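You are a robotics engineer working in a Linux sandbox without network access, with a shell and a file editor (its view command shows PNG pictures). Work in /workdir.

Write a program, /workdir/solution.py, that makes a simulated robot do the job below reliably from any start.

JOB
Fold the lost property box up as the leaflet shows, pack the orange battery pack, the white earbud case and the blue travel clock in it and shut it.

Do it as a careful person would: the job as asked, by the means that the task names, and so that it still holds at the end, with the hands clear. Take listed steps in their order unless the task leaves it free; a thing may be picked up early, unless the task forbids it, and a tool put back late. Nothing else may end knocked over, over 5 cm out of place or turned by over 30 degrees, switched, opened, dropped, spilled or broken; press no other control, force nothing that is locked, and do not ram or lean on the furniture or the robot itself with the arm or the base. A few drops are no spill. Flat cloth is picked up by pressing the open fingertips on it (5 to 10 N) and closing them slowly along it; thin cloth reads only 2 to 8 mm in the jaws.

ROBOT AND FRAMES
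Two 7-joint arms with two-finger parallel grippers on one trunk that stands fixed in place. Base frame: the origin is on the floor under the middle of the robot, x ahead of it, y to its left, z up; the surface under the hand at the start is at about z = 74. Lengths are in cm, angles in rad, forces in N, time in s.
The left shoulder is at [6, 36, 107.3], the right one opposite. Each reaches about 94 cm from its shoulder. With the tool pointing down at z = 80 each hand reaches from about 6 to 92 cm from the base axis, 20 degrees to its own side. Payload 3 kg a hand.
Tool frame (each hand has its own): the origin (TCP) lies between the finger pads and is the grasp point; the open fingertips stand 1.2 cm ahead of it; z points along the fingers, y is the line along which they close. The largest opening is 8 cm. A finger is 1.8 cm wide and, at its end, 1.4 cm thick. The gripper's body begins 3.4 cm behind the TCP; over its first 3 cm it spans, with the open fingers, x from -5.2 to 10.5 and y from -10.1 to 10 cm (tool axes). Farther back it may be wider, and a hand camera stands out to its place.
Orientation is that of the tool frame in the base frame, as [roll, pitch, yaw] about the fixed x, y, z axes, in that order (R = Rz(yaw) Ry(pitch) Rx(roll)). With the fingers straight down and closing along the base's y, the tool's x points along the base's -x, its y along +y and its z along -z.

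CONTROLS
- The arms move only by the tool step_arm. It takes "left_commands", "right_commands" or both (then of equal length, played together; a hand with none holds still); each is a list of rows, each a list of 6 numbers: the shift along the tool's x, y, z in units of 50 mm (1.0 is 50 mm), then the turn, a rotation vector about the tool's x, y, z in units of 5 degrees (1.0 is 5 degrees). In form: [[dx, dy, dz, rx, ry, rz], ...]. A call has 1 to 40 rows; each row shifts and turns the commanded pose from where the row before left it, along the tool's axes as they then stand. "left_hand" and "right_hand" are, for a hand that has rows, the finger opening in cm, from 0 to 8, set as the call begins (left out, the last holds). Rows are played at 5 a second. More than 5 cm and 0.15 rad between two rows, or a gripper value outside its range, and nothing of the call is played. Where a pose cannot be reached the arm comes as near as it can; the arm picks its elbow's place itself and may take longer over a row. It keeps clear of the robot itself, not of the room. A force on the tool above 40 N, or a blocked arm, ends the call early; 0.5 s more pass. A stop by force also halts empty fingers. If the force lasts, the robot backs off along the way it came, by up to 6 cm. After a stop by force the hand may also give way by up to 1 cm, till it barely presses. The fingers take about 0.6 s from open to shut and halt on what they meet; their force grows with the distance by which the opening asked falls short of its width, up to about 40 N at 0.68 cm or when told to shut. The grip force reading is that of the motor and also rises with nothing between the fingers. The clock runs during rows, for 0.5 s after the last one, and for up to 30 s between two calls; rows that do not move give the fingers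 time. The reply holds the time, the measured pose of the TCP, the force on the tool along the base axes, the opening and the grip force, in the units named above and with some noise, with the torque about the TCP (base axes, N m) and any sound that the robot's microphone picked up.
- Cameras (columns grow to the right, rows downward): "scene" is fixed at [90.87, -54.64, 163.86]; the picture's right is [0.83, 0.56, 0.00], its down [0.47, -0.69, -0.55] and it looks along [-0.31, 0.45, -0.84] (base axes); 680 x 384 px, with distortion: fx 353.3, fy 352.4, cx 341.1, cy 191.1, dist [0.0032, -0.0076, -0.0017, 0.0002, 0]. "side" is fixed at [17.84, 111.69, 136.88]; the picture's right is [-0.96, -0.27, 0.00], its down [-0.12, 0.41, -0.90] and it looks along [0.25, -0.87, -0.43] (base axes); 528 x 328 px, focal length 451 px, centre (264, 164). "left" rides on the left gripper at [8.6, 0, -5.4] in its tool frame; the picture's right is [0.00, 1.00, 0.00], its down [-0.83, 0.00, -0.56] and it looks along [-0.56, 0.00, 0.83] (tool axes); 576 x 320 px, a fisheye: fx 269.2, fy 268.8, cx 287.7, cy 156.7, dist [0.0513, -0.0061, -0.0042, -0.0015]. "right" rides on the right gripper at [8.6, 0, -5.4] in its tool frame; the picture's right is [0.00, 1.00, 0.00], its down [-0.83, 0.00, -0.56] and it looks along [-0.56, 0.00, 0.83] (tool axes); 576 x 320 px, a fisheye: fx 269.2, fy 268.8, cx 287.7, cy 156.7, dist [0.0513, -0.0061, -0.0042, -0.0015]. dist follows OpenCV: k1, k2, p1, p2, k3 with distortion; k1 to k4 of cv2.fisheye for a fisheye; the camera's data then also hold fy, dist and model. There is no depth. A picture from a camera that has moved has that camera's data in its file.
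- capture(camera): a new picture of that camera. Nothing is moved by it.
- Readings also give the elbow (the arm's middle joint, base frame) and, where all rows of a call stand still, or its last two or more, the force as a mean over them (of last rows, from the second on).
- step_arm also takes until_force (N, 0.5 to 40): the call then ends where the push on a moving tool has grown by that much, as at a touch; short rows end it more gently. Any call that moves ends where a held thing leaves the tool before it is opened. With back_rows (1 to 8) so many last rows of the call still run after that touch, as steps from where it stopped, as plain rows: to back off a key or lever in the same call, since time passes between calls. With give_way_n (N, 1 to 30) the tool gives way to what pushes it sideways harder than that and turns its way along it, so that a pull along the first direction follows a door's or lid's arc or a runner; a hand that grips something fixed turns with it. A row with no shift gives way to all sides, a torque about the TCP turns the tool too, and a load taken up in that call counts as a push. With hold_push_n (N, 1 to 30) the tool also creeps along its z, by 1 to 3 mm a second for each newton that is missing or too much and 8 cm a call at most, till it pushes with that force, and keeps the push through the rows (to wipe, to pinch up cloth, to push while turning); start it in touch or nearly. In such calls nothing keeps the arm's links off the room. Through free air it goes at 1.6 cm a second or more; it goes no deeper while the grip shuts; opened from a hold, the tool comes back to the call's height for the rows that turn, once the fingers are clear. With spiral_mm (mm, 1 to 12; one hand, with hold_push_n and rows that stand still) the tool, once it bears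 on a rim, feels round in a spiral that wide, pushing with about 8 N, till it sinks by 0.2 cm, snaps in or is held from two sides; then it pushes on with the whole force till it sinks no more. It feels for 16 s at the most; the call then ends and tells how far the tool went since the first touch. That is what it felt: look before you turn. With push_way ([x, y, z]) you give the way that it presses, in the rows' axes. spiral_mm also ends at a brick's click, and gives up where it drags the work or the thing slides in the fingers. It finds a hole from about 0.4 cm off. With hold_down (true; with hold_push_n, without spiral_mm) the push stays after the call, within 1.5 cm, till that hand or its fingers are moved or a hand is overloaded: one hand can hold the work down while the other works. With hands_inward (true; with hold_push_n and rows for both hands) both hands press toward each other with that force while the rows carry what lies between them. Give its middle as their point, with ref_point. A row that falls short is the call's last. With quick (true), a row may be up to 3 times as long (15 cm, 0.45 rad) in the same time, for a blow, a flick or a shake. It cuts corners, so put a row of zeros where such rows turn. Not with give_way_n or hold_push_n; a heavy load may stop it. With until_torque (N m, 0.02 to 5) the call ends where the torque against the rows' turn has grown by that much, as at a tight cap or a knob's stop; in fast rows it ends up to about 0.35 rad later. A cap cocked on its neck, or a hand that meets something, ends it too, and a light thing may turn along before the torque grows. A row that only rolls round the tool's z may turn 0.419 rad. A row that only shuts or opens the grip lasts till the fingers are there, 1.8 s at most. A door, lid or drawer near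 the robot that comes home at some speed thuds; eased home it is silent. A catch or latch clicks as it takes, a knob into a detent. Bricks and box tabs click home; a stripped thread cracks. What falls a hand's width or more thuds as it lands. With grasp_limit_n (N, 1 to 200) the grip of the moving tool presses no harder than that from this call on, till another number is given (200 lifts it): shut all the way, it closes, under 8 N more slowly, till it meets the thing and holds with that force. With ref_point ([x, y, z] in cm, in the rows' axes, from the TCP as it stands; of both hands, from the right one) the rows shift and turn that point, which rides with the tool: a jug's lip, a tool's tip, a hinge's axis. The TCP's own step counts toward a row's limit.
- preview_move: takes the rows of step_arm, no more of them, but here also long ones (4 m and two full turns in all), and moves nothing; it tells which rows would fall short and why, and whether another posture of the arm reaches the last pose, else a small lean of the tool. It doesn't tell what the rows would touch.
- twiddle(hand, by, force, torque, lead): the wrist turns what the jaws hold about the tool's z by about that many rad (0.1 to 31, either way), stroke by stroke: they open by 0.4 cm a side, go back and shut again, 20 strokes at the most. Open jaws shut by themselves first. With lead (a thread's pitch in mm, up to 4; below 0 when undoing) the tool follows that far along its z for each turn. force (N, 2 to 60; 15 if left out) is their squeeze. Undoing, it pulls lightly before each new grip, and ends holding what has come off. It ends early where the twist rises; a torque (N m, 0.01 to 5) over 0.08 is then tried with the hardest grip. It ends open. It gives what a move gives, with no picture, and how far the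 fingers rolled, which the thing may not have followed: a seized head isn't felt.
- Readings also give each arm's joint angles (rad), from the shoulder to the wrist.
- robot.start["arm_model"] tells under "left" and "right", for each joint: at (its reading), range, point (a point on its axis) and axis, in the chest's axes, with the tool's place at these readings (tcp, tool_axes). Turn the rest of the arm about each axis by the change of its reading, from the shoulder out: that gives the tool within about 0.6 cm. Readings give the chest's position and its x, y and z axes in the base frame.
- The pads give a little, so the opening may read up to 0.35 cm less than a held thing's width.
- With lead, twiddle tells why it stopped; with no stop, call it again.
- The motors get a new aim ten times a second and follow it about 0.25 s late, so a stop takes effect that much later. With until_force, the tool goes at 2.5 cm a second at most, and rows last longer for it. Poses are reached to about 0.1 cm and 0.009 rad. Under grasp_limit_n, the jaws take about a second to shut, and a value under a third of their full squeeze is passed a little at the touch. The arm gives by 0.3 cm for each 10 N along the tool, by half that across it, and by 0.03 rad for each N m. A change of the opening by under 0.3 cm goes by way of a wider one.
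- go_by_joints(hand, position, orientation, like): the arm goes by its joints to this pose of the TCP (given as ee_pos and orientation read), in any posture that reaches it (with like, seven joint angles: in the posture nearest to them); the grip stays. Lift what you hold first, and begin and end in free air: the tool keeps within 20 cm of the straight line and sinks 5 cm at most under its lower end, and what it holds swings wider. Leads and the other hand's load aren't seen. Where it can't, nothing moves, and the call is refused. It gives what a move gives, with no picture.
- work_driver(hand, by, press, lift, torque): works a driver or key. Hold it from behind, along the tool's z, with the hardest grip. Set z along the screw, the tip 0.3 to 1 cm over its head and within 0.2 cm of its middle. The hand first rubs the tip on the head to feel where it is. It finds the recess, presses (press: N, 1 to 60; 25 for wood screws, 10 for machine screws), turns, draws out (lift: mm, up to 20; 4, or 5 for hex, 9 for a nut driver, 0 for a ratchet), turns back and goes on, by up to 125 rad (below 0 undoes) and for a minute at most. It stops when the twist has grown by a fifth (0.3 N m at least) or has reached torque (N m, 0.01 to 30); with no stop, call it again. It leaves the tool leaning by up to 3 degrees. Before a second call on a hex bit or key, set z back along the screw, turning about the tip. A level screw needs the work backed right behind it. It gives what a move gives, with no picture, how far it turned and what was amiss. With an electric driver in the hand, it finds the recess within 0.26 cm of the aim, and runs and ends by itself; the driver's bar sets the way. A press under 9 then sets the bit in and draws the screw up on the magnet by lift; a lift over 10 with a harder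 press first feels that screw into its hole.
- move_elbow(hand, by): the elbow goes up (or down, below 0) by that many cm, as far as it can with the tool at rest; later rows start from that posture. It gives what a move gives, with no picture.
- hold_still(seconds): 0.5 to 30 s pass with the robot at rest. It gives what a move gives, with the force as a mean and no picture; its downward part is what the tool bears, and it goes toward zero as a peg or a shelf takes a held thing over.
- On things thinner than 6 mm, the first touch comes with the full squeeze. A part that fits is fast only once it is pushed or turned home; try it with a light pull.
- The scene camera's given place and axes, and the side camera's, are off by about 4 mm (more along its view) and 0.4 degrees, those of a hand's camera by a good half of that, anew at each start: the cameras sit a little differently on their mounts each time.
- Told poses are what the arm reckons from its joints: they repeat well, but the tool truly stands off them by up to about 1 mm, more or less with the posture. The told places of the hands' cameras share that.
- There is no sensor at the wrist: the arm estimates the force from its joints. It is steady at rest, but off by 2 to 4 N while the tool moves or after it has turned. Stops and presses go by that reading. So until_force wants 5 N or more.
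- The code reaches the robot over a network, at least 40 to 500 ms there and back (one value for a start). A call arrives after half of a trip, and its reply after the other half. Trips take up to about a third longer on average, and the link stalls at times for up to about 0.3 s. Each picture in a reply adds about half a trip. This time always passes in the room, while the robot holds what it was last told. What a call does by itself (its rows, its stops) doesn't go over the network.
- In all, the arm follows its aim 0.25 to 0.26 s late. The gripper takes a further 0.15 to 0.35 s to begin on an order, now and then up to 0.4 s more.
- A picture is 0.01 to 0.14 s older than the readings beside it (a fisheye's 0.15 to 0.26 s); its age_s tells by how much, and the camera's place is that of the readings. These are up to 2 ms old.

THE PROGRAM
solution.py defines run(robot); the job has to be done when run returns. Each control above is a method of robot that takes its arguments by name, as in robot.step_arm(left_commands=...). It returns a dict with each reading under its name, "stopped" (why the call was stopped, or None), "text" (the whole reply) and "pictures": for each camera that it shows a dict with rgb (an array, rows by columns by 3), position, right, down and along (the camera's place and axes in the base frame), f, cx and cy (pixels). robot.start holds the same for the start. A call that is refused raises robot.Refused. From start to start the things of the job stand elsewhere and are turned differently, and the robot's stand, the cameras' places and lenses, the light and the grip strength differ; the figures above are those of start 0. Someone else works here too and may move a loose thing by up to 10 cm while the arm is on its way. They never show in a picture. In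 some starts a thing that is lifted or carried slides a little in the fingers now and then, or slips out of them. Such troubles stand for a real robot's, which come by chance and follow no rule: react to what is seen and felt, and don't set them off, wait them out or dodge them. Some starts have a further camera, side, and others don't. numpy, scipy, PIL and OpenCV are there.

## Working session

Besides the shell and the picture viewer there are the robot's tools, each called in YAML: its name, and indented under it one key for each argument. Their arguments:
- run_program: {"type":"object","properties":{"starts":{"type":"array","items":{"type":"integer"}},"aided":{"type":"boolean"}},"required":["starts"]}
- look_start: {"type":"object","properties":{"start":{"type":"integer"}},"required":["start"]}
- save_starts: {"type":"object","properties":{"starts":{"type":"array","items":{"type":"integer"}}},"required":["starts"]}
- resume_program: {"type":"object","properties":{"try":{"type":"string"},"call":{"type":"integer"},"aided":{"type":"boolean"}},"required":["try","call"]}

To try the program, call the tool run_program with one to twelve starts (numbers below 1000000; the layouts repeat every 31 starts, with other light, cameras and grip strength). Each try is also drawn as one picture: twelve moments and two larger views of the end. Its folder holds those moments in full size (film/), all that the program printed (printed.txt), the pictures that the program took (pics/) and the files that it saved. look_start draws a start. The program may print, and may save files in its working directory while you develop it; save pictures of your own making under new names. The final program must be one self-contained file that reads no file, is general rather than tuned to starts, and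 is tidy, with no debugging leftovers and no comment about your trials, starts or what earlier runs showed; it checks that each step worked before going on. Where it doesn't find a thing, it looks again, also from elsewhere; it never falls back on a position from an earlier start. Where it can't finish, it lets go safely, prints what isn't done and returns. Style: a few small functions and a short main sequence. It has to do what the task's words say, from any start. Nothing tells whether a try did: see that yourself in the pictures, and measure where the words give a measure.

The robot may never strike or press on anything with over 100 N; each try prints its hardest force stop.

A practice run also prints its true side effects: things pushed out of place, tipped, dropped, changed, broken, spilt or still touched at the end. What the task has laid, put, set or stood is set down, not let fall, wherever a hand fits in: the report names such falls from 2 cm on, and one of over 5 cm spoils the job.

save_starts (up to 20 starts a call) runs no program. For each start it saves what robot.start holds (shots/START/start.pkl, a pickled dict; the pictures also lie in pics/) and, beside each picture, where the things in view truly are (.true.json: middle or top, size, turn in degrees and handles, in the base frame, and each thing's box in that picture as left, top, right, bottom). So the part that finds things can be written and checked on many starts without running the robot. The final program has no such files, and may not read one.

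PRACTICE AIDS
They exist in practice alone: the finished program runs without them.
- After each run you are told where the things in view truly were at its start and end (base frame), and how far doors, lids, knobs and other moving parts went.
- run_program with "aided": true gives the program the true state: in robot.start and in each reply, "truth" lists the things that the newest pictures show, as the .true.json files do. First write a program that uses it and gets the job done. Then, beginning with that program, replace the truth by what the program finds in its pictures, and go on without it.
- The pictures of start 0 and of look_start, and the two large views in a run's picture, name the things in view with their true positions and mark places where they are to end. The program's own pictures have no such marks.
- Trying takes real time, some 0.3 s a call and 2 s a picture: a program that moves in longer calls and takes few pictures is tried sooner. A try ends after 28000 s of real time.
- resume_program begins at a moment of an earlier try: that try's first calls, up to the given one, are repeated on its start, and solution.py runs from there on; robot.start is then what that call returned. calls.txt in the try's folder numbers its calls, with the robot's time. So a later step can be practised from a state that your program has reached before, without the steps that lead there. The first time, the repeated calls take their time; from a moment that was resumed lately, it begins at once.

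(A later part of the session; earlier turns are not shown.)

```bash
cd /workdir && ls && wc -l src/*.py tmp/final_v2.py && cat src/a_head.py src/b_arms.py
```

```text
__pycache__
dev
pics
runs
shots
solution.py
src
src_bak_1730
src_bak_v2
start0
tmp
   120 src/a_head.py
   149 src/b_arms.py
   348 src/c_see.py
   366 src/d_steps.py
   522 src/e_main.py
  1446 tmp/final_v2.py
  2951 total
"""Folds the lost property box as its leaflet shows, packs the three things and shuts it.

Lengths are in cm and angles in degrees. Places on the box are (u, v, h): u across it, away from
the robot; v along it, from the lid toward the front wall; h above the table. The hand on the
side of the front wall is the box's front hand, the other one its back hand.
"""
import functools
import itertools
import math
import re

import cv2
import numpy as np
from scipy.optimize import least_squares
from scipy.spatial.transform import Rotation

X, Z = np.eye(3)[::2]
HANDS = ('left', 'right')
SIDE = {'left': 1, 'right': -1}
TABLE = 74.0                    # height of the table top
REACH = 78.0                    # level distance from the shoulder that an upright hand reaches well
FARTHEST = 88.5                 # and that the tip of a far-leaning hand reaches
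TIP = (0, 0, 1.2)               # middle of the fingertips, in the tool frame
TOE = (-0.9, 0, 1.2)            # their edge on the side away from the camera
CAMERA = np.array([8.6, 0, -5.4])

HALF_U, HALF_V, WALL, LID, WING = 9.6, 8.45, 5.2, 16.2, 4.5
WING_U, WING_V = 9.2, -23.45
THINGS = {                      # length, width, height
    'orange battery pack': (8.2, 4.2, 2.0),
    'white earbud case': (5.8, 4.4, 2.2),
    'blue travel clock': (5.2, 5.2, 1.8),
}


class Trouble(Exception):
    """A move or a look did not go as planned; the step may be tried again."""


class Unfinished(Exception):
    """A step could not be done."""


# ---------------------------------------------------------------- geometry

def vec(*values):
    return np.array(values, float)


def unit(v):
    return v / np.linalg.norm(v)


def sin(angle):
    return math.sin(math.radians(angle))


def cos(angle):
    return math.cos(math.radians(angle))


def tan(angle):
    return math.tan(math.radians(angle))


def heading(v):
    return math.degrees(math.atan2(v[1], v[0]))


def wrap(angle, middle=0, period=360):
    return (angle - middle + period / 2) % period + middle - period / 2


def spin(axis, angle):
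    return Rotation.from_rotvec(unit(axis) * math.radians(angle)).as_matrix()


def turned(pose, point, axis, angle):
    R = spin(axis, angle)
    return point + R @ (pose[0] - point), R @ pose[1]


def shoulder(hand):
    return vec(6, 36 * SIDE[hand], TABLE)


class Frame:
    """Axes (u, v, h) on the table. They are mirrored where v points to the robot's right."""

    def __init__(self, origin, course):
        self.origin, self.course = vec(origin[0], origin[1], TABLE), course
        v = vec(cos(course), sin(course), 0)
        self.mirror = 1 if v[1] > 0 else -1
        self.axes = np.column_stack([np.cross(v, Z) * self.mirror, v, Z])
        self.front, self.back = HANDS[::self.mirror]

    def point(self, u, v, h=0):
        return self.origin + self.axes @ vec(u, v, h)

    def place(self, local):
        return self.origin + np.asarray(local) @ self.axes.T

    def toward(self, other, share):
        return Frame(self.origin + (other.origin - self.origin) * share,
                     self.course + wrap(other.course - self.course) * share)

    def near(self, other, distance, angle):
        return (np.linalg.norm(self.origin - other.origin) < distance
                and abs(wrap(self.course - other.course)) < angle)

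    def pose(self, u, v, h, cam=180, lu=0, lv=0, at=TIP):
        """The tool's point `at` on (u, v, h), its camera toward `cam`, leaning by lu and lv."""
        z = -unit(self.axes @ vec(tan(lu), tan(lv), 1))
        x = self.axes @ vec(cos(cam), sin(cam), 0)
        x = unit(x - z * (x @ z))
        R = np.column_stack([x, np.cross(z, x), z])
        return self.point(u, v, h) - R @ (vec(*at) * vec(1, self.mirror, 1)), R


BASE = Frame((0, 0), 90)


# ---------------------------------------------------------------- moving the arms

def split(hand, R):
    """An orientation as a lean and a heading within the range of that hand's wrist."""
    axis = np.cross(-Z, R[:, 2])
    lean = axis * math.acos(min(1.0, -R[2, 2])) / max(np.linalg.norm(axis), 1e-9)
    return lean, wrap(heading(Rotation.from_rotvec(-lean).apply(R[:, 0])), 180 - 45 * SIDE[hand])


def between(hand, a, b, share):
    (lean_a, head_a), (lean_b, head_b) = split(hand, a[1]), split(hand, b[1])
    lean = Rotation.from_rotvec(lean_a + (lean_b - lean_a) * share).as_matrix()
    return a[0] + (b[0] - a[0]) * share, lean @ spin(Z, head_a + (head_b - head_a) * share) @ np.diag([1., -1, -1])


def rows_of(start, path):
    rows = []
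    for (p, R), (q, S) in zip([start] + path, path):
        turn = Rotation.from_matrix(R.T @ S).as_rotvec(degrees=True)
        rows.append(np.r_[R.T @ (q - p) / 5, turn / 5].tolist())
    return rows


class Arms:
    """Plays paths of tool poses, each a (position, rotation) pair, and checks that they arrive."""

    def __init__(self, robot):
        self.robot, self.readings, self.clicks = robot, robot.start, 0
        self.aim, self.last_moved = {}, []
        self.settle(*HANDS)

    def settle(self, *hands):
        self.aim.update({hand: self.pose(hand) for hand in hands})

    def pose(self, hand):
        R = Rotation.from_euler('xyz', self.readings[hand + '_orientation']).as_matrix()
        return vec(*self.readings[hand + '_ee_pos']), R

    def width(self, hand):
        return self.readings[hand + '_gripper_width']

    def call(self, name, **arguments):
        try:
            reply = getattr(self.robot, name)(**arguments)
        except self.robot.Refused as refusal:
            raise Trouble(f'{name} was refused: {refusal}') from None
        if 'left_ee_pos' in reply:
            self.readings = reply
        self.clicks += sum(line.count('click') for line in reply['text'].splitlines() if 'heard' in line)
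        return reply

    def wait(self, seconds):
        self.call('hold_still', seconds=seconds)

    def way(self, hand, *poses, step=3.0, turn=7.0):
        """Rows from the present aim through the poses, slowing down before each."""
        a, path = self.aim[hand], []
        for b in poses:
            (lean_a, head_a), (lean_b, head_b) = split(hand, a[1]), split(hand, b[1])
            angle = math.hypot(math.degrees(np.linalg.norm(lean_b - lean_a)), head_b - head_a)
            length = np.linalg.norm(b[0] - a[0])
            n = max(1, math.ceil(length / step), math.ceil(angle / turn))
            marks = list(range(1, n)) + ([n - 0.4, n - 0.1] if length / n > 1.2 else []) + [n]
            path += [between(hand, a, b, mark / n) for mark in marks]
            a = b
        return path

    def play(self, paths, grip=None, pressing=False, holding=False, slack=0.9, **options):
        """With `pressing`, the hands keep their aim beyond the place where they stand.

        With `holding`, the path is given up when something leaves the fingers.
        Returns whether it ended at a touch that `until_force` asked for.
        """
        self.last_moved = list(paths)
        while any(paths.values()):
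            n = min(40, max(map(len, paths.values())))
            parts = {hand: (path + (path[-1:] or [self.aim[hand]]) * n)[:n] for hand, path in paths.items()}
            arguments = {hand + '_commands': rows_of(self.aim[hand], part) for hand, part in parts.items()}
            if grip is not None:
                arguments.update({hand + '_hand': float(min(grip, 8)) for hand in paths})
            stopped = self.call('step_arm', **arguments, **options)['stopped']
            if stopped and 'as much as was asked' in stopped:
                self.settle(*paths)
                return True
            if stopped and (holding or 'left the tool' not in stopped):
                self.settle(*HANDS)
                raise Trouble(stopped)
            if stopped:
                self.settle(*paths)
                row = min(n, int(re.search(r'row (\d+)', stopped)[1]))
                paths = {hand: self.way(hand, parts[hand][row - 1]) + path[row:] for hand, path in paths.items()}
                continue
            self.aim.update({hand: part[-1] for hand, part in parts.items()})
            miss, hand = max((np.linalg.norm(self.aim[hand][0] - self.pose(hand)[0]), hand) for hand in paths)
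            if miss > slack:
                self.settle(*HANDS)
                raise Trouble(f'the {hand} hand fell short by {miss:.1f} cm')
            paths = {hand: path[n:] for hand, path in paths.items()}
        if not pressing:
            self.settle(*paths)
        return False

    def go(self, hand, *poses, grip=None, step=3.0, turn=7.0, **options):
        return self.play({hand: self.way(hand, *poses, step=step, turn=turn)}, grip, **options)

    def both(self, poses, grip=None):
        self.play({hand: self.way(hand, *route) for hand, route in poses.items()}, grip)

    def grip(self, hand, opening, **options):
        self.play({hand: [self.aim[hand]] * 5}, opening, **options)
        return self.width(hand)

    def shifted(self, hand, by):
        return self.aim[hand][0] + by, self.aim[hand][1]

    def raised(self, hand, height=10):
        return self.shifted(hand, Z * max(0, TABLE + height - self.aim[hand][0][2]))

    def press(self, hand, force, rows=4, **options):
        down = self.aim[hand][1].T @ -Z
        self.play({hand: [self.aim[hand]] * rows}, slack=2.5, hold_push_n=force, push_way=down.tolist(), **options)

    def untwist(self, hand, most=0.6):
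        """Undoes the twist that the arm gathers as it works, and a wrist bent backward, with the hand in free air."""
        q = self.readings[hand + '_joint angles']
        if abs(q[2]) > most or q[5] < -0.4:
            place = self.raised(hand, 20)[0]
            self.call('go_by_joints', hand=hand, position=place.tolist(), orientation=list(self.readings[hand + '_orientation']),
                      like=[q[0] + q[2], abs(q[1]), 0, q[3], 0, abs(q[5]), q[6] + q[4]])
            self.settle(hand)

    def aside(self, *hands):
        """Raises the hands and takes them out to their own sides."""
        self.both({hand: [self.raised(hand, 15), BASE.pose(48, 44 * SIDE[hand], 24)] for hand in hands})

    def back_off(self):
        """Lets go of any card and draws both hands out along their fingers, the working one first."""
        for hand in sorted(HANDS, key=lambda hand: hand not in self.last_moved):
            opening = max(2.5, self.width(hand) + 0.9) if self.width(hand) > 0.04 else 0
            for move in (lambda: self.grip(hand, opening, grasp_limit_n=200),
                         lambda: self.go(hand, self.shifted(hand, -self.aim[hand][1][:, 2] * 5), step=1, slack=3),
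                         lambda: self.untwist(hand, 1.6),
                         lambda: self.go(hand, self.raised(hand, 15))):
                try:
                    move()
                except Trouble as trouble:
                    print(f'while backing off: {trouble}')
```

```bash
cd /workdir && cat src/c_see.py
```

```text
# ---------------------------------------------------------------- the shape of the box

def strip(half, v0, v1, half1=None):
    return [(-half, v0), (half, v0), (half1 or half, v1), (-(half1 or half), v1)]


def make_panels():
    """Each panel's parent, a point of its crease, its outward way and its outline, lying flat."""
    panels = {
        'floor': (None, (0, 0), (0, 1), strip(HALF_U, -HALF_V, HALF_V)),
        'front wall': ('floor', (0, HALF_V), (0, 1), strip(9.5, HALF_V, 13.65)),
        'wall top': ('front wall', (0, 13.65), (0, 1), strip(9.1, 13.65, 14.13)),
        'inner wall': ('wall top', (0, 14.13), (0, 1), strip(9.1, 14.13, 19.1)),
        'back wall': ('floor', (0, -HALF_V), (0, -1), strip(9.5, -HALF_V, -13.68)),
        'lid': ('back wall', (0, -13.68), (0, -1), strip(WING_U, -13.68, -29.88)),
        'flap': ('lid', (0, -29.88), (0, -1), strip(8.7, -29.88, -34.4, 7.6)),
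    }
    wing = [(9.2, -14.2), (10.9, -15.0), (12.4, -16.7), (13.7, -19.1), (13.7, -27.8), (9.2, -29.4)]
    ear = [(9.75, 8.23), (14.7, 8.23), (14.7, 12.2), (13.7, 14.1), (9.75, 14.1)]
    for s, side in SIDES.items():
        wall = [(9.6, -8.23), (14.8, -8.23), (14.8, 8.23), (9.6, 8.23)]
        panels[f'{side} side'] = ('floor', (s * HALF_U, 0), (s, 0), [(s * u, v) for u, v in wall])
        panels[f'{side} wing'] = ('lid', (s * WING_U, 0), (s, 0), [(s * u, v) for u, v in wing])
        for e, end in ENDS.items():
            panels[f'{side} {end} ear'] = (f'{side} side', (0, e * 8.23), (0, e), [(s * u, e * v) for u, v in ear])
    return panels


def rim(corners):
    """Points along an outline in the middle of the card's thickness, and the outline's way there."""
    points, ways = [], []
    for a, b in zip(corners, corners[1:] + corners[:1]):
        a, b = vec(*a, 0.1), vec(*b, 0.1)
        n = max(1, round(np.linalg.norm(b - a) / 0.7))
        points += [a + (b - a) * k / n for k in range(n)]
        ways += [unit(b - a) * (k > 0) for k in range(n)]
    return np.array(points), np.array(ways)


SIDES, ENDS = {-1: 'near', 1: 'far'}, {-1: 'back', 1: 'front'}
PANELS = make_panels()
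RIMS = {name: rim(panel[3]) for name, panel in PANELS.items()}


def folded(angles):
    """Each panel's rim points, rim ways and normal in (u, v, h) with the creases at these angles."""
    moves, shapes = {None: (np.eye(3), np.zeros(3))}, {}
    for name, (parent, spot, outward, _) in PANELS.items():
        R, pivot = spin(np.cross(vec(*outward, 0), Z), angles.get(name, 0)), vec(*spot, 0.1)
        P, shift = moves[parent]
        R, shift = moves[name] = P @ R, shift + P @ (pivot - R @ pivot)
        shapes[name] = RIMS[name][0] @ R.T + shift, RIMS[name][1] @ R.T, R[:, 2]
    return shapes


# ---------------------------------------------------------------- pictures

def sample(image, pixels):
    grid = np.atleast_2d(pixels[..., 0]).astype(np.float32), np.atleast_2d(pixels[..., 1]).astype(np.float32)
    out = cv2.remap(image, *grid, cv2.INTER_LINEAR)
    return out.reshape(pixels.shape[:-1] + image.shape[2:])


class View:
    """A picture with its camera. Colours are told as ratios to the colour of the table."""

    def __init__(self, picture, offset=(0,) * 6, tool=None, opening=8.0):
        self.data, self.offset = picture, np.array(offset, float)
        self.axes = np.column_stack([picture[key] for key in ('right', 'down', 'along')])
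        self.rgb = picture['rgb'].astype(np.float32) + 3
        self.usable = np.zeros(self.rgb.shape[:2], np.float32)
        self.usable[2:-2, 2:-2] = self.rgb[2:-2, 2:-2].max(2) > 10
        if tool is not None:
            self.hide_gripper(tool, opening)
        smooth = cv2.GaussianBlur(self.rgb, (0, 0), 0.9)
        ratio = np.log(smooth / self.table_colour(smooth))
        self.rgb /= self.table_colour(smooth)
        self.warm, self.red = ratio[..., 0] - ratio[..., 2], ratio[..., 0] - ratio[..., 1]
        self.light = ratio.mean(2)
        self.tone = np.dstack([self.light, self.warm])
        self.card = np.clip((self.warm - 0.12) / 0.26, 0, 1) * (self.warm < 0.95)

    def hide_gripper(self, tool, opening):
        for s in (-1, 1):
            finger = [(x, s * (opening / 2 + y), z)
                      for x in (-1.3, 1.3) for z, out in ((1.5, 1.9), (-3.4, 3.4)) for y in (-0.3, out)]
            body = [(x, s * y, -3.2) for x in (-3, 2.6) for y in np.linspace(0, 10.5, 8)]
            for part in (finger, body):
                pixels = self.project(tool[0] + np.array(part) @ tool[1].T, np.zeros(6), 1.7)
                cv2.fillConvexPoly(self.usable, cv2.convexHull(pixels.astype(np.int32)), 0)

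    def table_colour(self, smooth):
        pixels = self.project(level_grid((42, 84), (-60, 60), 0, 0.7)).reshape(-1, 2)
        colours = sample(smooth, pixels)[sample(self.usable, pixels) > 0.99]
        if len(colours) < 50:
            colours = smooth[self.usable > 0]
        warm = np.log(colours[:, 0] / colours[:, 2])
        plain = colours[abs(warm - np.percentile(warm, 15)) < 0.1]
        return np.median(plain / plain.mean(1, keepdims=True), 0) * np.median(plain)

    def project(self, points, offset=None, widest=1.15):
        offset = self.offset if offset is None else offset
        tilt = Rotation.from_rotvec(offset[3:], degrees=True).as_matrix()
        local = ((points - self.data['position']) @ self.axes - offset[:3]) @ tilt
        radius = np.hypot(local[..., 0], local[..., 1]) + 1e-9
        t = np.arctan2(radius, local[..., 2])
        k = np.r_[self.data.get('dist', []), np.zeros(5)]
        if self.data.get('model') == 'fisheye':
            bent = np.minimum(t, 1.2)
            out = t * (1 + sum(k[i] * bent ** (2 * i + 2) for i in range(4)))
        else:
            out = np.tan(np.minimum(t, widest))
            out = out * (1 + k[0] * np.minimum(out, 1.4) ** 2 + k[1] * np.minimum(out, 1.4) ** 4)
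        scale = np.where(t < widest, out, 3.0) / radius
        focal = vec(self.data['f'], self.data.get('fy', self.data['f']))
        return local[..., :2] * scale[..., None] * focal + vec(self.data['cx'], self.data['cy'])

    def flat(self, image, grid):
        """The image as it falls on a grid of points, and where it is seen at all."""
        pixels = self.project(grid)
        return sample(image, pixels), sample(self.usable, pixels) > 0.99

    def silhouette(self, box, shapes):
        mask = np.zeros(self.usable.shape, np.uint8)
        for points, _, _ in shapes.values():
            cv2.fillPoly(mask, [np.round(self.project(box.place(points)) * 16).astype(np.int32)], 255, cv2.LINE_AA, 4)
        return mask.astype(np.float32) / 255


def level_grid(xs, ys, height, density):
    """Points on a level plane; rows run with x and columns with y."""
    x, y = np.meshgrid(*(np.arange(a, b, 1 / density) for a, b in (xs, ys)), indexing='ij')
    return np.dstack([x, y, np.full_like(x, TABLE + height)])


PLAN_DENSITY = 2
PLAN = level_grid((20, 115), (-90, 90), 0, PLAN_DENSITY)


def take(arms, hand, offset):
    arms.wait(0.5)
    picture = arms.call('capture', camera=hand)['pictures'][hand]
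    return View(picture, offset, arms.pose(hand), arms.width(hand))


def camera_over(frame, u, v, h, pitch=15, cam=180):
    return frame.pose(u, v, h, cam, -pitch * cos(cam), -pitch * sin(cam), CAMERA)


# ---------------------------------------------------------------- finding the table

def first_line(views, grid):
    """A point of the first row of the grid along which the colour changes from end to end."""
    changes = []
    for view in views:
        colour, seen = view.flat(np.log(cv2.GaussianBlur(view.rgb, (0, 0), 0.8) + 0.05), grid)
        seen &= cv2.dilate(view.flat(view.warm, grid)[0], np.ones((7, 3))) < 0.36
        colour = cv2.blur(colour, (5, 1))
        changes.append(np.ma.array(np.linalg.norm(colour[4:] - colour[:-4], axis=2), mask=~(seen[4:] & seen[:-4])))
    changes = np.ma.hstack(changes)
    strength = np.ma.median(changes, 1).filled(0) * (changes.count(1) > 30)
    first = np.argmax(strength > max(0.045, 0.45 * strength.max()))
    return grid[2 + first + strength[first:first + 5].argmax(), 0]


def find_edge(views, box):
    """The x of the table's near edge."""
    return first_line(views, level_grid((25, box.origin[0]), (-44, 54), 0, 4)[::-1])[0]


def free_table(views, box, edge):
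    """The cells of the plan that show bare table: plain ground that joins the blank without a line between."""
    across = level_grid((edge + 2, edge + 26), (44, 90), 0, 4).transpose(1, 0, 2)
    left, right = first_line(views[0::2], across)[1], first_line(views[1::2], across * vec(1, -1, 1))[1]
    lines = seen = False
    for view in views:
        colour, visible = view.flat(cv2.GaussianBlur(np.log(view.rgb + 0.05), (0, 0), 1.2), PLAN)
        change = cv2.morphologyEx(colour, cv2.MORPH_GRADIENT, np.ones((3, 3))).max(2)
        visible = cv2.erode(visible.astype(np.uint8), np.ones((3, 3))) > 0
        lines, seen = lines | visible & (change > 0.1), seen | visible
    on_table = (PLAN[..., 0] > edge + 1) & (PLAN[..., 1] < left - 1) & (PLAN[..., 1] > right + 1)
    plain = cv2.morphologyEx((seen & ~lines & on_table).astype(np.uint8), cv2.MORPH_OPEN, np.ones((7, 7)))
    _, regions = cv2.connectedComponents(plain, connectivity=4)
    blank = footprint(box, folded({}), PLAN)
    beside = cv2.dilate(blank, np.ones((15, 15))) > blank
    return np.isin(regions, regions[beside]) & (plain > 0)


# ---------------------------------------------------------------- finding the box

def footprint(box, shapes, grid):
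    mask = np.zeros(grid.shape[:2], np.uint8)
    cell = grid[1, 0, 0] - grid[0, 0, 0]
    for points, _, _ in shapes.values():
        cells = (box.place(points) - grid[0, 0])[:, 1::-1] / cell
        cv2.fillPoly(mask, [np.round(cells * 16).astype(np.int32)], 1, cv2.LINE_8, 4)
    return mask


def search_box(views, angles, courses):
    """The place and course at which the box's outline best covers the card seen from above."""
    grid = level_grid((-10, 140), (-105, 105), 0.2, 1.5)
    votes, count = 0, 0
    for view in views:
        card, seen = view.flat(view.card, grid)
        votes, count = votes + (2 * card - 1) * seen, count + seen
    votes = (votes / np.maximum(count, 1)).astype(np.float32)
    window, shapes, best = level_grid((-40, 40), (-40, 40), 0, 1.5), folded(angles), (-np.inf, None)
    for course in courses:
        inside = footprint(Frame((0, 0), course), shapes, window)
        template = 2.0 * inside - cv2.dilate(inside, np.ones((7, 7), np.uint8))
        _, score, _, (column, row) = cv2.minMaxLoc(cv2.matchTemplate(votes, template.astype(np.float32), cv2.TM_CCORR))
        if score > best[0]:
            best = score, Frame(grid[row, column] - window[0, 0], course)
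    return best[1]


def match_rim(view, box, shapes, trusted, span):
    """Pairs points of the box's outline with the card's edge, sought within `span` pixels."""
    points, ways = (np.vstack([shapes[name][i] for name in trusted]) for i in (0, 1))
    normals = np.vstack([np.tile(shapes[name][2], (len(shapes[name][0]), 1)) for name in trusted])
    pixels = view.project(box.place(points))
    along = view.project(box.place(points + ways * 0.2)) - pixels
    length = np.linalg.norm(along, axis=1)
    out = along[:, ::-1] * vec(1, -1) / (length[:, None] + 1e-9)
    mask = view.silhouette(box, shapes)
    sense = sample(mask, pixels - 3.5 * out) - sample(mask, pixels + 3.5 * out)
    out *= np.sign(sense)[:, None]
    face = ((view.project(box.place(points + normals * 0.1)) - pixels) * out).sum(1)
    points = points + normals * 0.1 * np.sign(face)[:, None]
    keep = (abs(sense) > 0.95) & (length > 0.4) & (sample(view.usable, pixels) > 0.99)
    points, pixels, out = points[keep], pixels[keep], out[keep]
    if not keep.any():
        return points, pixels, out, 0
    steps = np.arange(-span - 5, span + 5.1, 0.5)
    lines = pixels[:, None] + steps[:, None] * out[:, None]
    card, seen = sample(view.card, lines), sample(view.usable, lines)
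    brown = sample(view.rgb[..., 0] - view.rgb[..., 2], lines)
    drop = cv2.filter2D(card, -1, np.r_[np.ones(7), 0, -np.ones(7)][None] / 7)
    at = 10 + (drop - 0.01 * abs(steps))[:, 10:-10].argmax(1)
    each = np.arange(len(at))
    around = (each[:, None], at[:, None] + np.arange(-9, 10))
    inner, outer = brown[around][:, :4].mean(1), brown[around][:, -4:].mean(1)
    shift = steps[at] + 5.5 * ((brown[around][:, 4:-4].mean(1) - outer) / np.maximum(inner - outer, 0.05) - 0.5)
    found = (drop[each, at] > 0.55) & (seen[around].min(1) > 0.99)
    return points[found], (pixels + shift[:, None] * out)[found], out[found], len(at)


def fit_box(views, box, angles, trusted, calibrate=False):
    """Refines the box's place, and with `calibrate` the seat of the views' camera on its mount.

    Returns the box and the share of its outline that was found where it should be.
    """
    shapes = folded(angles)
    for span in (20, 10, 4, 3):
        matches = [match_rim(view, box, shapes, trusted, span) for view in views]
        if sum(len(match[0]) for match in matches) < 15:
            return box, 0.0

        def errors(x):
            moved = Frame(box.origin[:2] + x[:2], box.course + x[2])
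            offset = x[3:] if calibrate else None
            return np.concatenate([((view.project(moved.place(points), offset) - edges) * out).sum(1)
                                   for view, (points, edges, out, _) in zip(views, matches)])

        def with_prior(x):
            return np.r_[errors(x), x[:3] * 0.05, x[3:] * 2]

        start = np.r_[np.zeros(3), views[0].offset if calibrate else []]
        x = least_squares(with_prior, start, loss='cauchy', f_scale=span / 4, diff_step=None).x
        share = (abs(errors(x)) < 2).sum() / sum(match[3] for match in matches)
        box = Frame(box.origin[:2] + x[:2], box.course + x[2])
        for view in views if calibrate else ():
            view.offset = x[3:]
    return box, share


def edge_strength(view, box, shape):
    """How strongly the picture changes across a panel's outline, summed along it."""
    pixels = view.project(box.place(shape[0]))
    along = view.project(box.place(shape[0] + shape[1] * 0.2)) - pixels
    across = along[:, ::-1] * vec(1, -1) / (np.linalg.norm(along, axis=1, keepdims=True) + 0.3)
    change = np.linalg.norm(sample(view.tone, pixels + 1.5 * across) - sample(view.tone, pixels - 1.5 * across), axis=1)
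    return (np.minimum(change, 0.3) * (sample(view.usable, pixels) > 0.99)).sum()


def mismatch(view, box, shapes):
    """The number of pixels in which the box's silhouette and the card seen differ."""
    return (abs(view.silhouette(box, shapes) - view.card) * view.usable).sum()


def sticking_out(view, box, angles):
    """The area of card seen close beside the box's silhouette, as a share of the silhouette."""
    mask = view.silhouette(box, folded(angles))
    ring = cv2.dilate(mask, np.ones((41, 41))) - cv2.dilate(mask, np.ones((11, 11)))
    return (ring * view.card * view.usable).sum() / (mask.sum() + 1)


def fit_creases(views, box, angles, ranges):
    """The angles of some creases at which the box best agrees with the pictures."""
    @functools.cache
    def agreement(values):
        shapes = folded({**angles, **dict(zip(ranges, values))})
        return sum(sum(edge_strength(view, box, shapes[name]) for name in ranges) - 0.004 * mismatch(view, box, shapes)
                   for view in views)

    best = max(itertools.product(*(range(a, b + 1, 2 if len(ranges) == 1 else 10) for a, b in ranges.values())), key=agreement)
    for step in (4, 4, 2, 2, 1):
        best = max(itertools.product(*((value - step, value, value + step) for value in best)), key=agreement)
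    return dict(zip(ranges, best))


# ---------------------------------------------------------------- finding the things

def thing_colour(view, name):
    if 'orange' in name:
        return (view.warm > 0.85) & (view.red > 0.33)
    if 'blue' in name:
        return view.warm < -0.28
    plain = (abs(view.warm) < 0.2) * view.usable
    level = cv2.blur(view.light * plain, (151, 151)) / (cv2.blur(plain, (151, 151)) + 1e-3)
    return (view.light - level > 0.17) & (view.warm > -0.12) & (view.warm < 0.26)


def find_thing(view, name, xs, ys, floor=0.0):
    """The best match for the thing within the bounds: (misfit, middle, course of its length)."""
    length, width, height = THINGS[name]
    colour = cv2.morphologyEx(thing_colour(view, name).astype(np.uint8), cv2.MORPH_OPEN, np.ones((3, 3), np.uint8))
    colour = cv2.morphologyEx(colour, cv2.MORPH_CLOSE, np.ones((5, 5), np.uint8))
    top, foot = level_grid(xs, ys, floor + height - 0.25, 5), level_grid(xs, ys, floor + 0.35, 5)
    found = []
    for contour in cv2.findContours(colour, cv2.RETR_EXTERNAL, cv2.CHAIN_APPROX_SIMPLE)[0]:
        if not 100 < cv2.contourArea(cv2.convexHull(contour)) < 40000:
            continue
        blob = cv2.fillConvexPoly(np.zeros(colour.shape, np.float32), cv2.convexHull(contour), 1)
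        cells = np.argwhere((view.flat(blob, top)[0] > 0.5) & (view.flat(blob, foot)[0] > 0.5)).astype(np.float32)
        if len(cells) < 150:
            continue
        middle, size, angle = cv2.minAreaRect(cells)
        ring = (cv2.dilate(blob, np.ones((15, 15))) - cv2.dilate(blob, np.ones((7, 7)))) * view.usable > 0
        misfit = abs(max(size) / 5 - length) + abs(min(size) / 5 - width)
        misfit += 6 * colour[ring].sum() / (ring.sum() + 1) + 4 * max(0, 0.9 - len(cells) / (size[0] * size[1] + 1))
        misfit += 20 * (1 - view.usable[cv2.dilate(blob, np.ones((5, 5))) > 0].mean())
        middle = top[0, 0] * vec(1, 1, 0) + vec(middle[0] / 5, middle[1] / 5, TABLE)
        found.append((misfit, middle, angle + 90 * (size[0] < size[1])))
    return min(found, key=lambda match: match[0], default=(np.inf, None, None))
```

```bash
cd /workdir && cat src/d_steps.py
```

```text
# ---------------------------------------------------------------- handling the card

class Hinge:
    """A point on a panel's crease, and the edge of a shut hand's fingertips that works the panel."""

    def __init__(self, box, u, v, outward, cam, lv=0):
        self.box, self.spot, self.cam, self.lv = box, vec(u, v), cam, lv
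        self.outward = vec(cos(outward), sin(outward))
        self.toe = (-0.9 * cos(outward - cam), 0, 1.2)

    def pose(self, out, h, lean):
        lu, lv = self.outward * lean
        return self.box.pose(*(self.spot + self.outward * out), h, self.cam, lu, lv + self.lv, self.toe)

    def arc(self, angle, radius, lean):
        """On the panel's underside when the panel is folded up by that angle."""
        return self.pose(radius * cos(angle) + 0.1 * sin(angle), 0.1 + radius * sin(angle) - 0.1 * cos(angle), lean)


def hold_down(arms, hand, box, u, v, *attitude):
    arms.go(hand, arms.raised(hand), box.pose(u, v, 9, *attitude), grip=0)
    arms.go(hand, box.pose(u, v, 1.0, *attitude))
    arms.press(hand, 23, hold_down=True)


def ease_up(arms, hand):
    arms.go(hand, arms.shifted(hand, Z * 2.5), step=0.3, slack=2.5)
    arms.go(hand, arms.raised(hand, 12))


def pinch(arms, hand, pose_at, height, opening, thickness):
    """Comes down over an upright wall and grips it."""
    arms.go(hand, arms.raised(hand), pose_at(9), grip=opening)
    arms.go(hand, pose_at(height))
    width = arms.grip(hand, 0, grasp_limit_n=200)
    if not thickness[0] < width < thickness[1]:
        raise Trouble(f'the {hand} hand holds {width:.2f} cm where it expected a wall')


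def pinch_side(arms, hand, box, side, end, flare=0):
    def pose_at(h):
        return box.pose(side * (HALF_U + (h - 0.1) * tan(flare)), 5.8 * end, h, 180 - 90 * end, flare * side, 26 * end)
    pinch(arms, hand, pose_at, 3.2, 4.5, (0.05, 0.5))


def pinch_front(arms, box, lean=0):
    pinch(arms, box.front, lambda h: box.pose(0, 8.2, h, 180, lean), 3.0, 4, (0.4, 1.0))


def let_go(arms, hand, opening=4):
    arms.grip(hand, opening)
    arms.go(hand, arms.raised(hand, 12))


def tipping(arms, hand, box, u, angle):
    """The path of a hand that holds the box and tips it about the line at u on the table."""
    axis = np.cross(Z, box.axes[:, 0] * np.sign(u))
    return [turned(arms.aim[hand], box.point(u, 0), axis, t) for t in np.linspace(0, angle, 2 + int(angle / 3))]


def tip_back(arms, hand, up):
    arms.play({hand: up[::-1]}, until_force=20)
    if np.linalg.norm(arms.aim[hand][0] - up[0][0]) > 0.6:
        raise Trouble('the wall has slipped in the fingers')


def reach_under(arms, hand, hinge, length):
    """Brings the fingertips under a panel that stands out over the table's edge."""
    arms.go(hand, arms.raised(hand), hinge.pose(length + 1.8, 9, 25), hinge.pose(length + 1.8, -2.3, 25),
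            hinge.pose(length - 0.8, -2.3, 25), grip=0)


def crease(arms, hand, hinge, length, over, overhanging, lean=10):
    """Folds a panel well past upright and keeps it there a while, since it springs back."""
    def pose(out, h):
        return hinge.pose(out, h, lean * np.clip(1 - out / (length - 1.3), 0, 1))

    def arc(t):
        radius = length - 1.2
        return pose(radius * cos(t) + 0.1 * sin(t), 0.1 + radius * sin(t) - 0.1 * cos(t))

    if overhanging:
        reach_under(arms, hand, hinge, length)
        rise = [hinge.arc(t, length - np.interp(t, [0, 90], [0.8, 1.2]), np.interp(t, [0, 90], [25, lean]))
                for t in range(-15, 91, 15)]
    else:
        arms.go(hand, arms.raised(hand), pose(length + 0.8, 9), pose(length + 0.8, 0.45), grip=0)
        rise = [pose((length - 0.1) * cos(t), max(0.45, length * sin(t) - 1.1)) for t in range(15, 86, 10)]
    arms.go(hand, *rise, step=1.5)
    arms.go(hand, *map(arc, np.linspace(90, over, 9)), step=1.0)
    arms.wait(5)
    arms.go(hand, *map(arc, np.linspace(over, 70, 7)), pose(length - 1.3, length - 1), pose(length - 1.3, 10), step=1.5)


def leaning_in(hand, point, cam):
    """A pose with the fingertips on the point, leaning toward the shoulder where it is far out."""
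    away = (point - shoulder(hand))[:2]
    lean = min(25.0, max(0.0, np.linalg.norm(away) - REACH) * 2.8)
    return BASE.pose(point[0], point[1], point[2] - TABLE, cam, *(-unit(away) * lean))


def drag_spot(hand, box, goal, v, edge):
    def room(u):
        ends = [frame.point(u, v) for frame in (box, goal)]
        return min(min(p[0] - edge, REACH + 3 - np.linalg.norm(p - shoulder(hand))) for p in ends) - 0.3 * abs(u)
    return max(range(-6, 7, 2), key=room), v


def drag(arms, box, goal, edge):
    """Slides the flat blank under a fingertip of each hand, aiming past the goal since they slip."""
    lanes = {box.front: 5.5, box.back: -25.5}
    length = max(np.linalg.norm(box.point(0, v) - goal.point(0, v)) for v in lanes.values())
    goal = box.toward(goal, 1 + 2 / max(length, 4))
    spots = {hand: drag_spot(hand, box, goal, v, edge) for hand, v in lanes.items()}

    def poses(frame, h):
        return {hand: leaning_in(hand, frame.point(*spot, h), 180) for hand, spot in spots.items()}

    arms.both({hand: [arms.raised(hand, 15), poses(box, 14)[hand], poses(box, 0.8)[hand]] for hand in spots}, grip=0)
    arms.play({hand: arms.way(hand, pose, step=0.1) for hand, pose in poses(box, -0.05).items()}, pressing=True)
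    path = [poses(box.toward(goal, share), -0.05) for share in np.linspace(0, 1, 7 + int(length / 0.3))]
    arms.play({hand: [step[hand] for step in path] for hand in spots}, pressing=True)
    arms.both({hand: [arms.shifted(hand, Z * 3)] for hand in spots})


def carry_box(arms, hand, box, goal):
    """Slides the box to the goal by the wall that the hand holds."""
    angle, shift = wrap(goal.course - box.course), goal.origin - box.origin
    n = 2 + int(max(np.linalg.norm(shift), abs(angle)) / 2)
    path = []
    for k in range(1, n + 1):
        share = (1 - cos(180 * k / n)) / 2
        p, R = turned(arms.aim[hand], box.origin, Z, angle * share)
        path.append((p + shift * share + Z * 0.15 * min(1, 5 * share, 5 - 5 * share), R))
    arms.play({hand: path})


# ---------------------------------------------------------------- the folds

def start_far_side(arms, box, extra):
    """Holds the far side flat and lifts the rest, so that the side stays a little off the table."""
    front, back = box.front, box.back
    arms.both({front: [arms.raised(front), box.pose(-10, 14, 13, 90)], back: [arms.raised(back), box.pose(10, -14, 13, 230)]})
    hinge, length = Hinge(box, HALF_U, 3, 180, 0), 2 * HALF_U + WALL
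    reach_under(arms, front, hinge, length)
    hold_down(arms, back, box, HALF_U + 2.7, -7, 250, 10, -8)
    lift = [hinge.arc(t, length - 0.8, 25) for t in np.linspace(-4, 36 + extra, 14)]
    arms.go(front, *lift)
    arms.wait(3)
    arms.go(front, *lift[:3:-1], hinge.pose(length + 3, 2, 25))
    ease_up(arms, back)


def fold_side(arms, box, side, over, overhanging):
    """Side 1 is the far one, side -1 the near one, which stands out over the table's edge."""
    holder, worker = (box.front, box.back)[::side]
    arms.both({worker: [arms.raised(worker), box.pose(15 * side, -13 * side, 12, 90 + 90 * side)],
               holder: [arms.raised(holder), box.pose(-7 * side, 15 * side, 12, 180 - 90 * side)]})
    hold_down(arms, holder, box, *{1: (-7, 6, 90, 12, 13), -1: (7, -5, 285, 0, -19)}[side])
    crease(arms, worker, Hinge(box, HALF_U * side, -7.3 * side, 90 - 90 * side, 90 + 90 * side, -2 - side), WALL, over, overhanging)
    ease_up(arms, holder)


def fold_ear(arms, box, side, end, over):
    """Swings an ear in while the other hand steadies the side that it hangs on."""
    worker, holder = (box.front, box.back)[::end]
    cam = 180 - 70 * end

    def pose(t, gap, h=3.0):
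        facing = cos(cam) * side * cos(t) + sin(cam) * end * sin(t)
        off = gap + 0.1 + 0.9 * abs(facing) + 1.8 * math.sqrt(max(0, 1 - facing ** 2))
        return box.pose(side * (9.85 - 4 * sin(t) + off * cos(t)), end * (8.03 + 4 * cos(t) + off * sin(t)), h, cam,
                        np.interp(t, [0, 60], [-8, 0]) if side > 0 else 0, 10 * end)

    arms.go(worker, arms.raised(worker), pose(-25, 1.5, 10), grip=0)
    pinch_side(arms, holder, box, side, -end, 5)
    arms.go(worker, pose(-25, 1.5))
    arms.go(worker, *[pose(t, 0) for t in np.linspace(-12, over, 14)], step=1.2)
    arms.wait(5)
    arms.go(worker, *[pose(t, 0.3) for t in np.linspace(over, 55, 7)], step=1.5)
    arms.go(worker, arms.raised(worker, 12))
    let_go(arms, holder)


def scoop(arms, hand, holder, box, hinge, length):
    """The holder tips the box, so that the other hand gets under the end of a flat panel."""
    up = tipping(arms, holder, box, -HALF_U, 18)
    arms.go(hand, arms.raised(hand, 12), hinge.pose(length + 3, 12, 28), hinge.pose(length + 3, 2.6, 28), grip=0)
    arms.play({holder: up})
    arms.go(hand, hinge.pose(length - 1.2, 2.6, 28))
    tip_back(arms, holder, up)


def raise_front_wall(arms, box):
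    hinge = Hinge(box, 7, HALF_V, 90, 90)
    scoop(arms, box.front, box.back, box, hinge, 10.65)
    arms.go(box.front, *[hinge.arc(t, 9.75 - t / 180, 28 - t / 9) for t in range(22, 93, 7)], step=1.5)
    arms.wait(3)
    arms.go(box.front, hinge.pose(9, 9, 10), step=1.5)


def roll_inner_wall(arms, box):
    """One finger backs the front wall while the other rolls the inner wall over and down."""
    def pose(v, h, lean, opening=5.6):
        return box.pose(-1, v, h, 180, 0, lean, (0, (opening - 0.4) / 2, 1.2))

    hand = box.front
    arms.go(hand, arms.raised(hand, 13), pose(26, 12, 20), pose(26, 2.5, 43), grip=5.6)
    for place in ((18, 2.5, 43), (15, 4.6, 43), (12, 4.8, 43), (10, 4.5, 43), (8.65, 4.2, 43), (8.65, 3.9, 31), (8.65, 3.6, 20)):
        arms.go(hand, pose(*place), step=1.0, turn=4)
    for place in ((8.65, 3.1, 15, 5.1), (8.65, 2.6, 10, 4.6), (8.65, 2.2, 7, 4.0), (8.65, 1.9, 5, 3.4),
                  (8.65, 1.9, 2, 2.6), (8.6, 1.9, 0, 1.8), (8.6, 1.9, 0, 1.1)):
        path = [between(hand, arms.aim[hand], pose(*place), share) for share in (1 / 3, 2 / 3, 1, 1)]
        arms.play({hand: path}, place[3], grasp_limit_n=25)
    arms.grip(hand, 0, grasp_limit_n=30)


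def press_tabs_home(arms, box, clicks):
    """The fingers push the double wall down, and slide on till the palm presses it, till the tabs click."""
    hand = box.front
    for depth in (0.5, 0.25, 0.1, 0.1):
        arms.grip(hand, 0, grasp_limit_n=5)
        try:
            arms.go(hand, box.pose(-1, 8.2, depth), step=0.05, pressing=True, slack=2.5)
            if arms.clicks < clicks:
                arms.wait(6)
            arms.go(hand, (arms.pose(hand)[0], arms.aim[hand][1]), step=0.15)
        except Trouble as trouble:
            print(f'pressing the tabs home: {trouble}')
        if arms.clicks >= clicks:
            break
        arms.grip(hand, 0, grasp_limit_n=200)
    let_go(arms, hand, 3)


def raise_back_wall(arms, box):
    """Swings the back wall up with the lid on it, while the front hand holds the front wall."""
    hinge, length = Hinge(box, 6, -HALF_V, 270, 270), 25.95
    pinch_front(arms, box)
    scoop(arms, box.back, box.front, box, hinge, length)
    sweep = [hinge.arc(t, length - 1.3 - t / 75, 28 + t * 14 / 90) for t in range(10, 91, 10)]
    arms.go(box.back, *sweep, step=2)
    arms.wait(4)
    arms.go(box.back, *sweep[:0:-1], hinge.pose(30, 9, 32), hinge.pose(30, 26, 30), step=2)
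    let_go(arms, box.front)


def fold_flap(arms, box, rise):
    """Grips the flap of the raised lid and folds it while laying the lid back on the table."""
    def pose(rise, angle, out=2.8):
        v = -HALF_V - 21.35 * cos(rise) - out * cos(rise + angle)
        return box.pose(0, v, 0.1 + 21.35 * sin(rise) + out * sin(rise + angle), 180, 0, rise + angle - 90)

    hand = box.back
    pinch_front(arms, box)
    arms.go(hand, pose(rise, 0, 8), grip=8)
    arms.go(hand, pose(rise, 0))
    if arms.grip(hand, 0) < 0.05:
        raise Trouble('the flap is not between the fingers')
    arms.go(hand, *[pose(rise + (2 - rise) * k, 120 * k) for k in np.linspace(0, 1, 12)], holding=True)
    arms.wait(5)
    arms.go(hand, pose(2, 105), pose(2, 90), pose(2, 75))
    arms.grip(hand, 5)
    arms.go(hand, pose(2, 75, 9), arms.raised(hand, 14))
    let_go(arms, box.front)


def start_far_wing(arms, box, extra):
    """Holds the far wing flat and tips the box, so that the wing stays a little off the table."""
    pinch_front(arms, box, -10)
    hold_down(arms, box.back, box, WING_U + 2.3, WING_V, 250, 10, -8)
    up = tipping(arms, box.front, box, 9.5, 43 + extra)
    arms.play({box.front: up})
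    arms.wait(3)
    tip_back(arms, box.front, up)
    ease_up(arms, box.back)
    let_go(arms, box.front)


def fold_wing(arms, box, side, over):
    front, back = box.front, box.back
    cam = 90 + 90 * side
    arms.both({back: [arms.raised(back, 13), box.pose(13 * side, WING_V - 12, 14, cam)],
               front: [arms.raised(front, 13), box.pose(-6.5 * side, WING_V + 13, 13, 110)]})
    hold_down(arms, front, box, *{1: (-6, -15.3, 135, -4, 6), -1: (7, -16, 100, 6, 10)}[side])
    crease(arms, back, Hinge(box, WING_U * side, WING_V - 3, 90 - 90 * side, cam, -3), WING, over, side < 0, 16 - 3 * side)
    ease_up(arms, front)


def lid_point(angle, out, off=0.0):
    """(v, h) on the lid when it has swung by that angle; the back wall stands up first."""
    wall = min(90, 0.76 * angle)
    return vec(-HALF_V - 5.23 * cos(wall) - out * cos(angle) - off * sin(angle),
               0.1 + 5.23 * sin(wall) + out * sin(angle) - off * cos(angle))


def behind_lid(box, angle, gap=0.1):
    lu = np.interp(angle, [130, 157], [0, 8])
    out, lean = np.interp(angle, [72, 100, 135], [10, 12, 12.5]), np.interp(angle, [100, 150, 170], [42, 35, 31])
    return box.pose(2, *lid_point(angle, out, gap), 270, lu, -lean, TOE)


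def lift_lid(arms, box, start):
    """The front hand lifts the lid by its flap, and the back hand takes it over."""
    def on_flap(angle, out=2.9):
        way = angle + np.interp(angle, [2, 30], [88, 68])
        return box.pose(-3, *(lid_point(angle, LID) + out * vec(-cos(way), sin(way))), 180, 0, way - 90, (0, 0, 0))

    front, back = box.front, box.back
    arms.aside(back)
    arms.go(front, arms.raised(front, 15), on_flap(start, 13), grip=8)
    arms.go(front, on_flap(start))
    if arms.grip(front, 0) < 0.05:
        raise Trouble('the flap is not between the fingers')
    arms.go(front, *map(on_flap, np.linspace(start, 80, 13)), holding=True)
    arms.go(back, behind_lid(box, 80, 14), behind_lid(box, 80, 0.3), grip=0)
    arms.grip(front, 3)
    arms.go(front, on_flap(80, 10))
    swing_lid(arms, box, [behind_lid(box, t) for t in np.linspace(80, 135, 10)])


def take_up_lid(arms, box):
    """For a lid that has sprung back half way: the back wall has to stand before the wings come down."""
    def behind_wall(gap, h):
        return box.pose(2, -HALF_V - gap, h, 270, 0, -42, TOE)

    arms.aside(box.back)
    arms.go(box.back, behind_wall(16, 14), behind_wall(8, 4.4), grip=0)
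    swing_lid(arms, box, [behind_wall(4, 4.4), behind_wall(0.2, 4.4), behind_wall(0.2, 5.6), behind_lid(box, 135)])


def swing_lid(arms, box, path):
    """The back hand swings the lid on, while the front hand keeps the box from sliding."""
    def before_wall(gap):
        return box.pose(0, 8.65 + gap, 4.2, 90, 0, 30, TOE)

    arms.go(box.front, box.pose(0, 14, 22, 135, 0, 30), box.pose(0, 14, 12, 90, 0, 30), before_wall(3), before_wall(0), grip=7)
    arms.go(box.back, *path, step=1.2)
    arms.go(box.front, before_wall(6))


def tuck_flap(arms, box):
    """The front hand bends the flap in while the back hand lowers the lid."""
    def toe(v, h):
        return box.pose(-1.5, v, h, 90, -10, 36, TOE)

    front, back = box.front, box.back
    arms.go(front, toe(16, 10), grip=0)
    arms.go(back, *[behind_lid(box, t) for t in np.linspace(135, 157, 6)], step=2)
    arms.go(front, toe(11, 9.8), toe(9, 9.2), toe(7.5, 8.6), toe(6.2, 8.4), step=0.7)
    angles, marks = np.linspace(157, 167, 8), [157, 164, 167]
    arms.play({back: [behind_lid(box, t) for t in angles],
               front: [toe(np.interp(t, marks, [6.2, 6.6, 7.0]), np.interp(t, marks, [8.4, 7.3, 7.0])) for t in angles]})
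    arms.go(front, toe(19, 13))
    arms.go(back, *[behind_lid(box, t) for t in np.linspace(167, 171, 4)])
    ease_up(arms, back)


def press_lid(arms, box):
    hand = box.front
    arms.go(hand, arms.raised(hand, 14), box.pose(0, 5.8, 13, 90), box.pose(0, 5.8, 9, 90), grip=0)
    arms.go(hand, box.pose(0, 5.8, 5.35, 90), step=0.2, until_force=20)
    arms.wait(2)
    ease_up(arms, hand)
```

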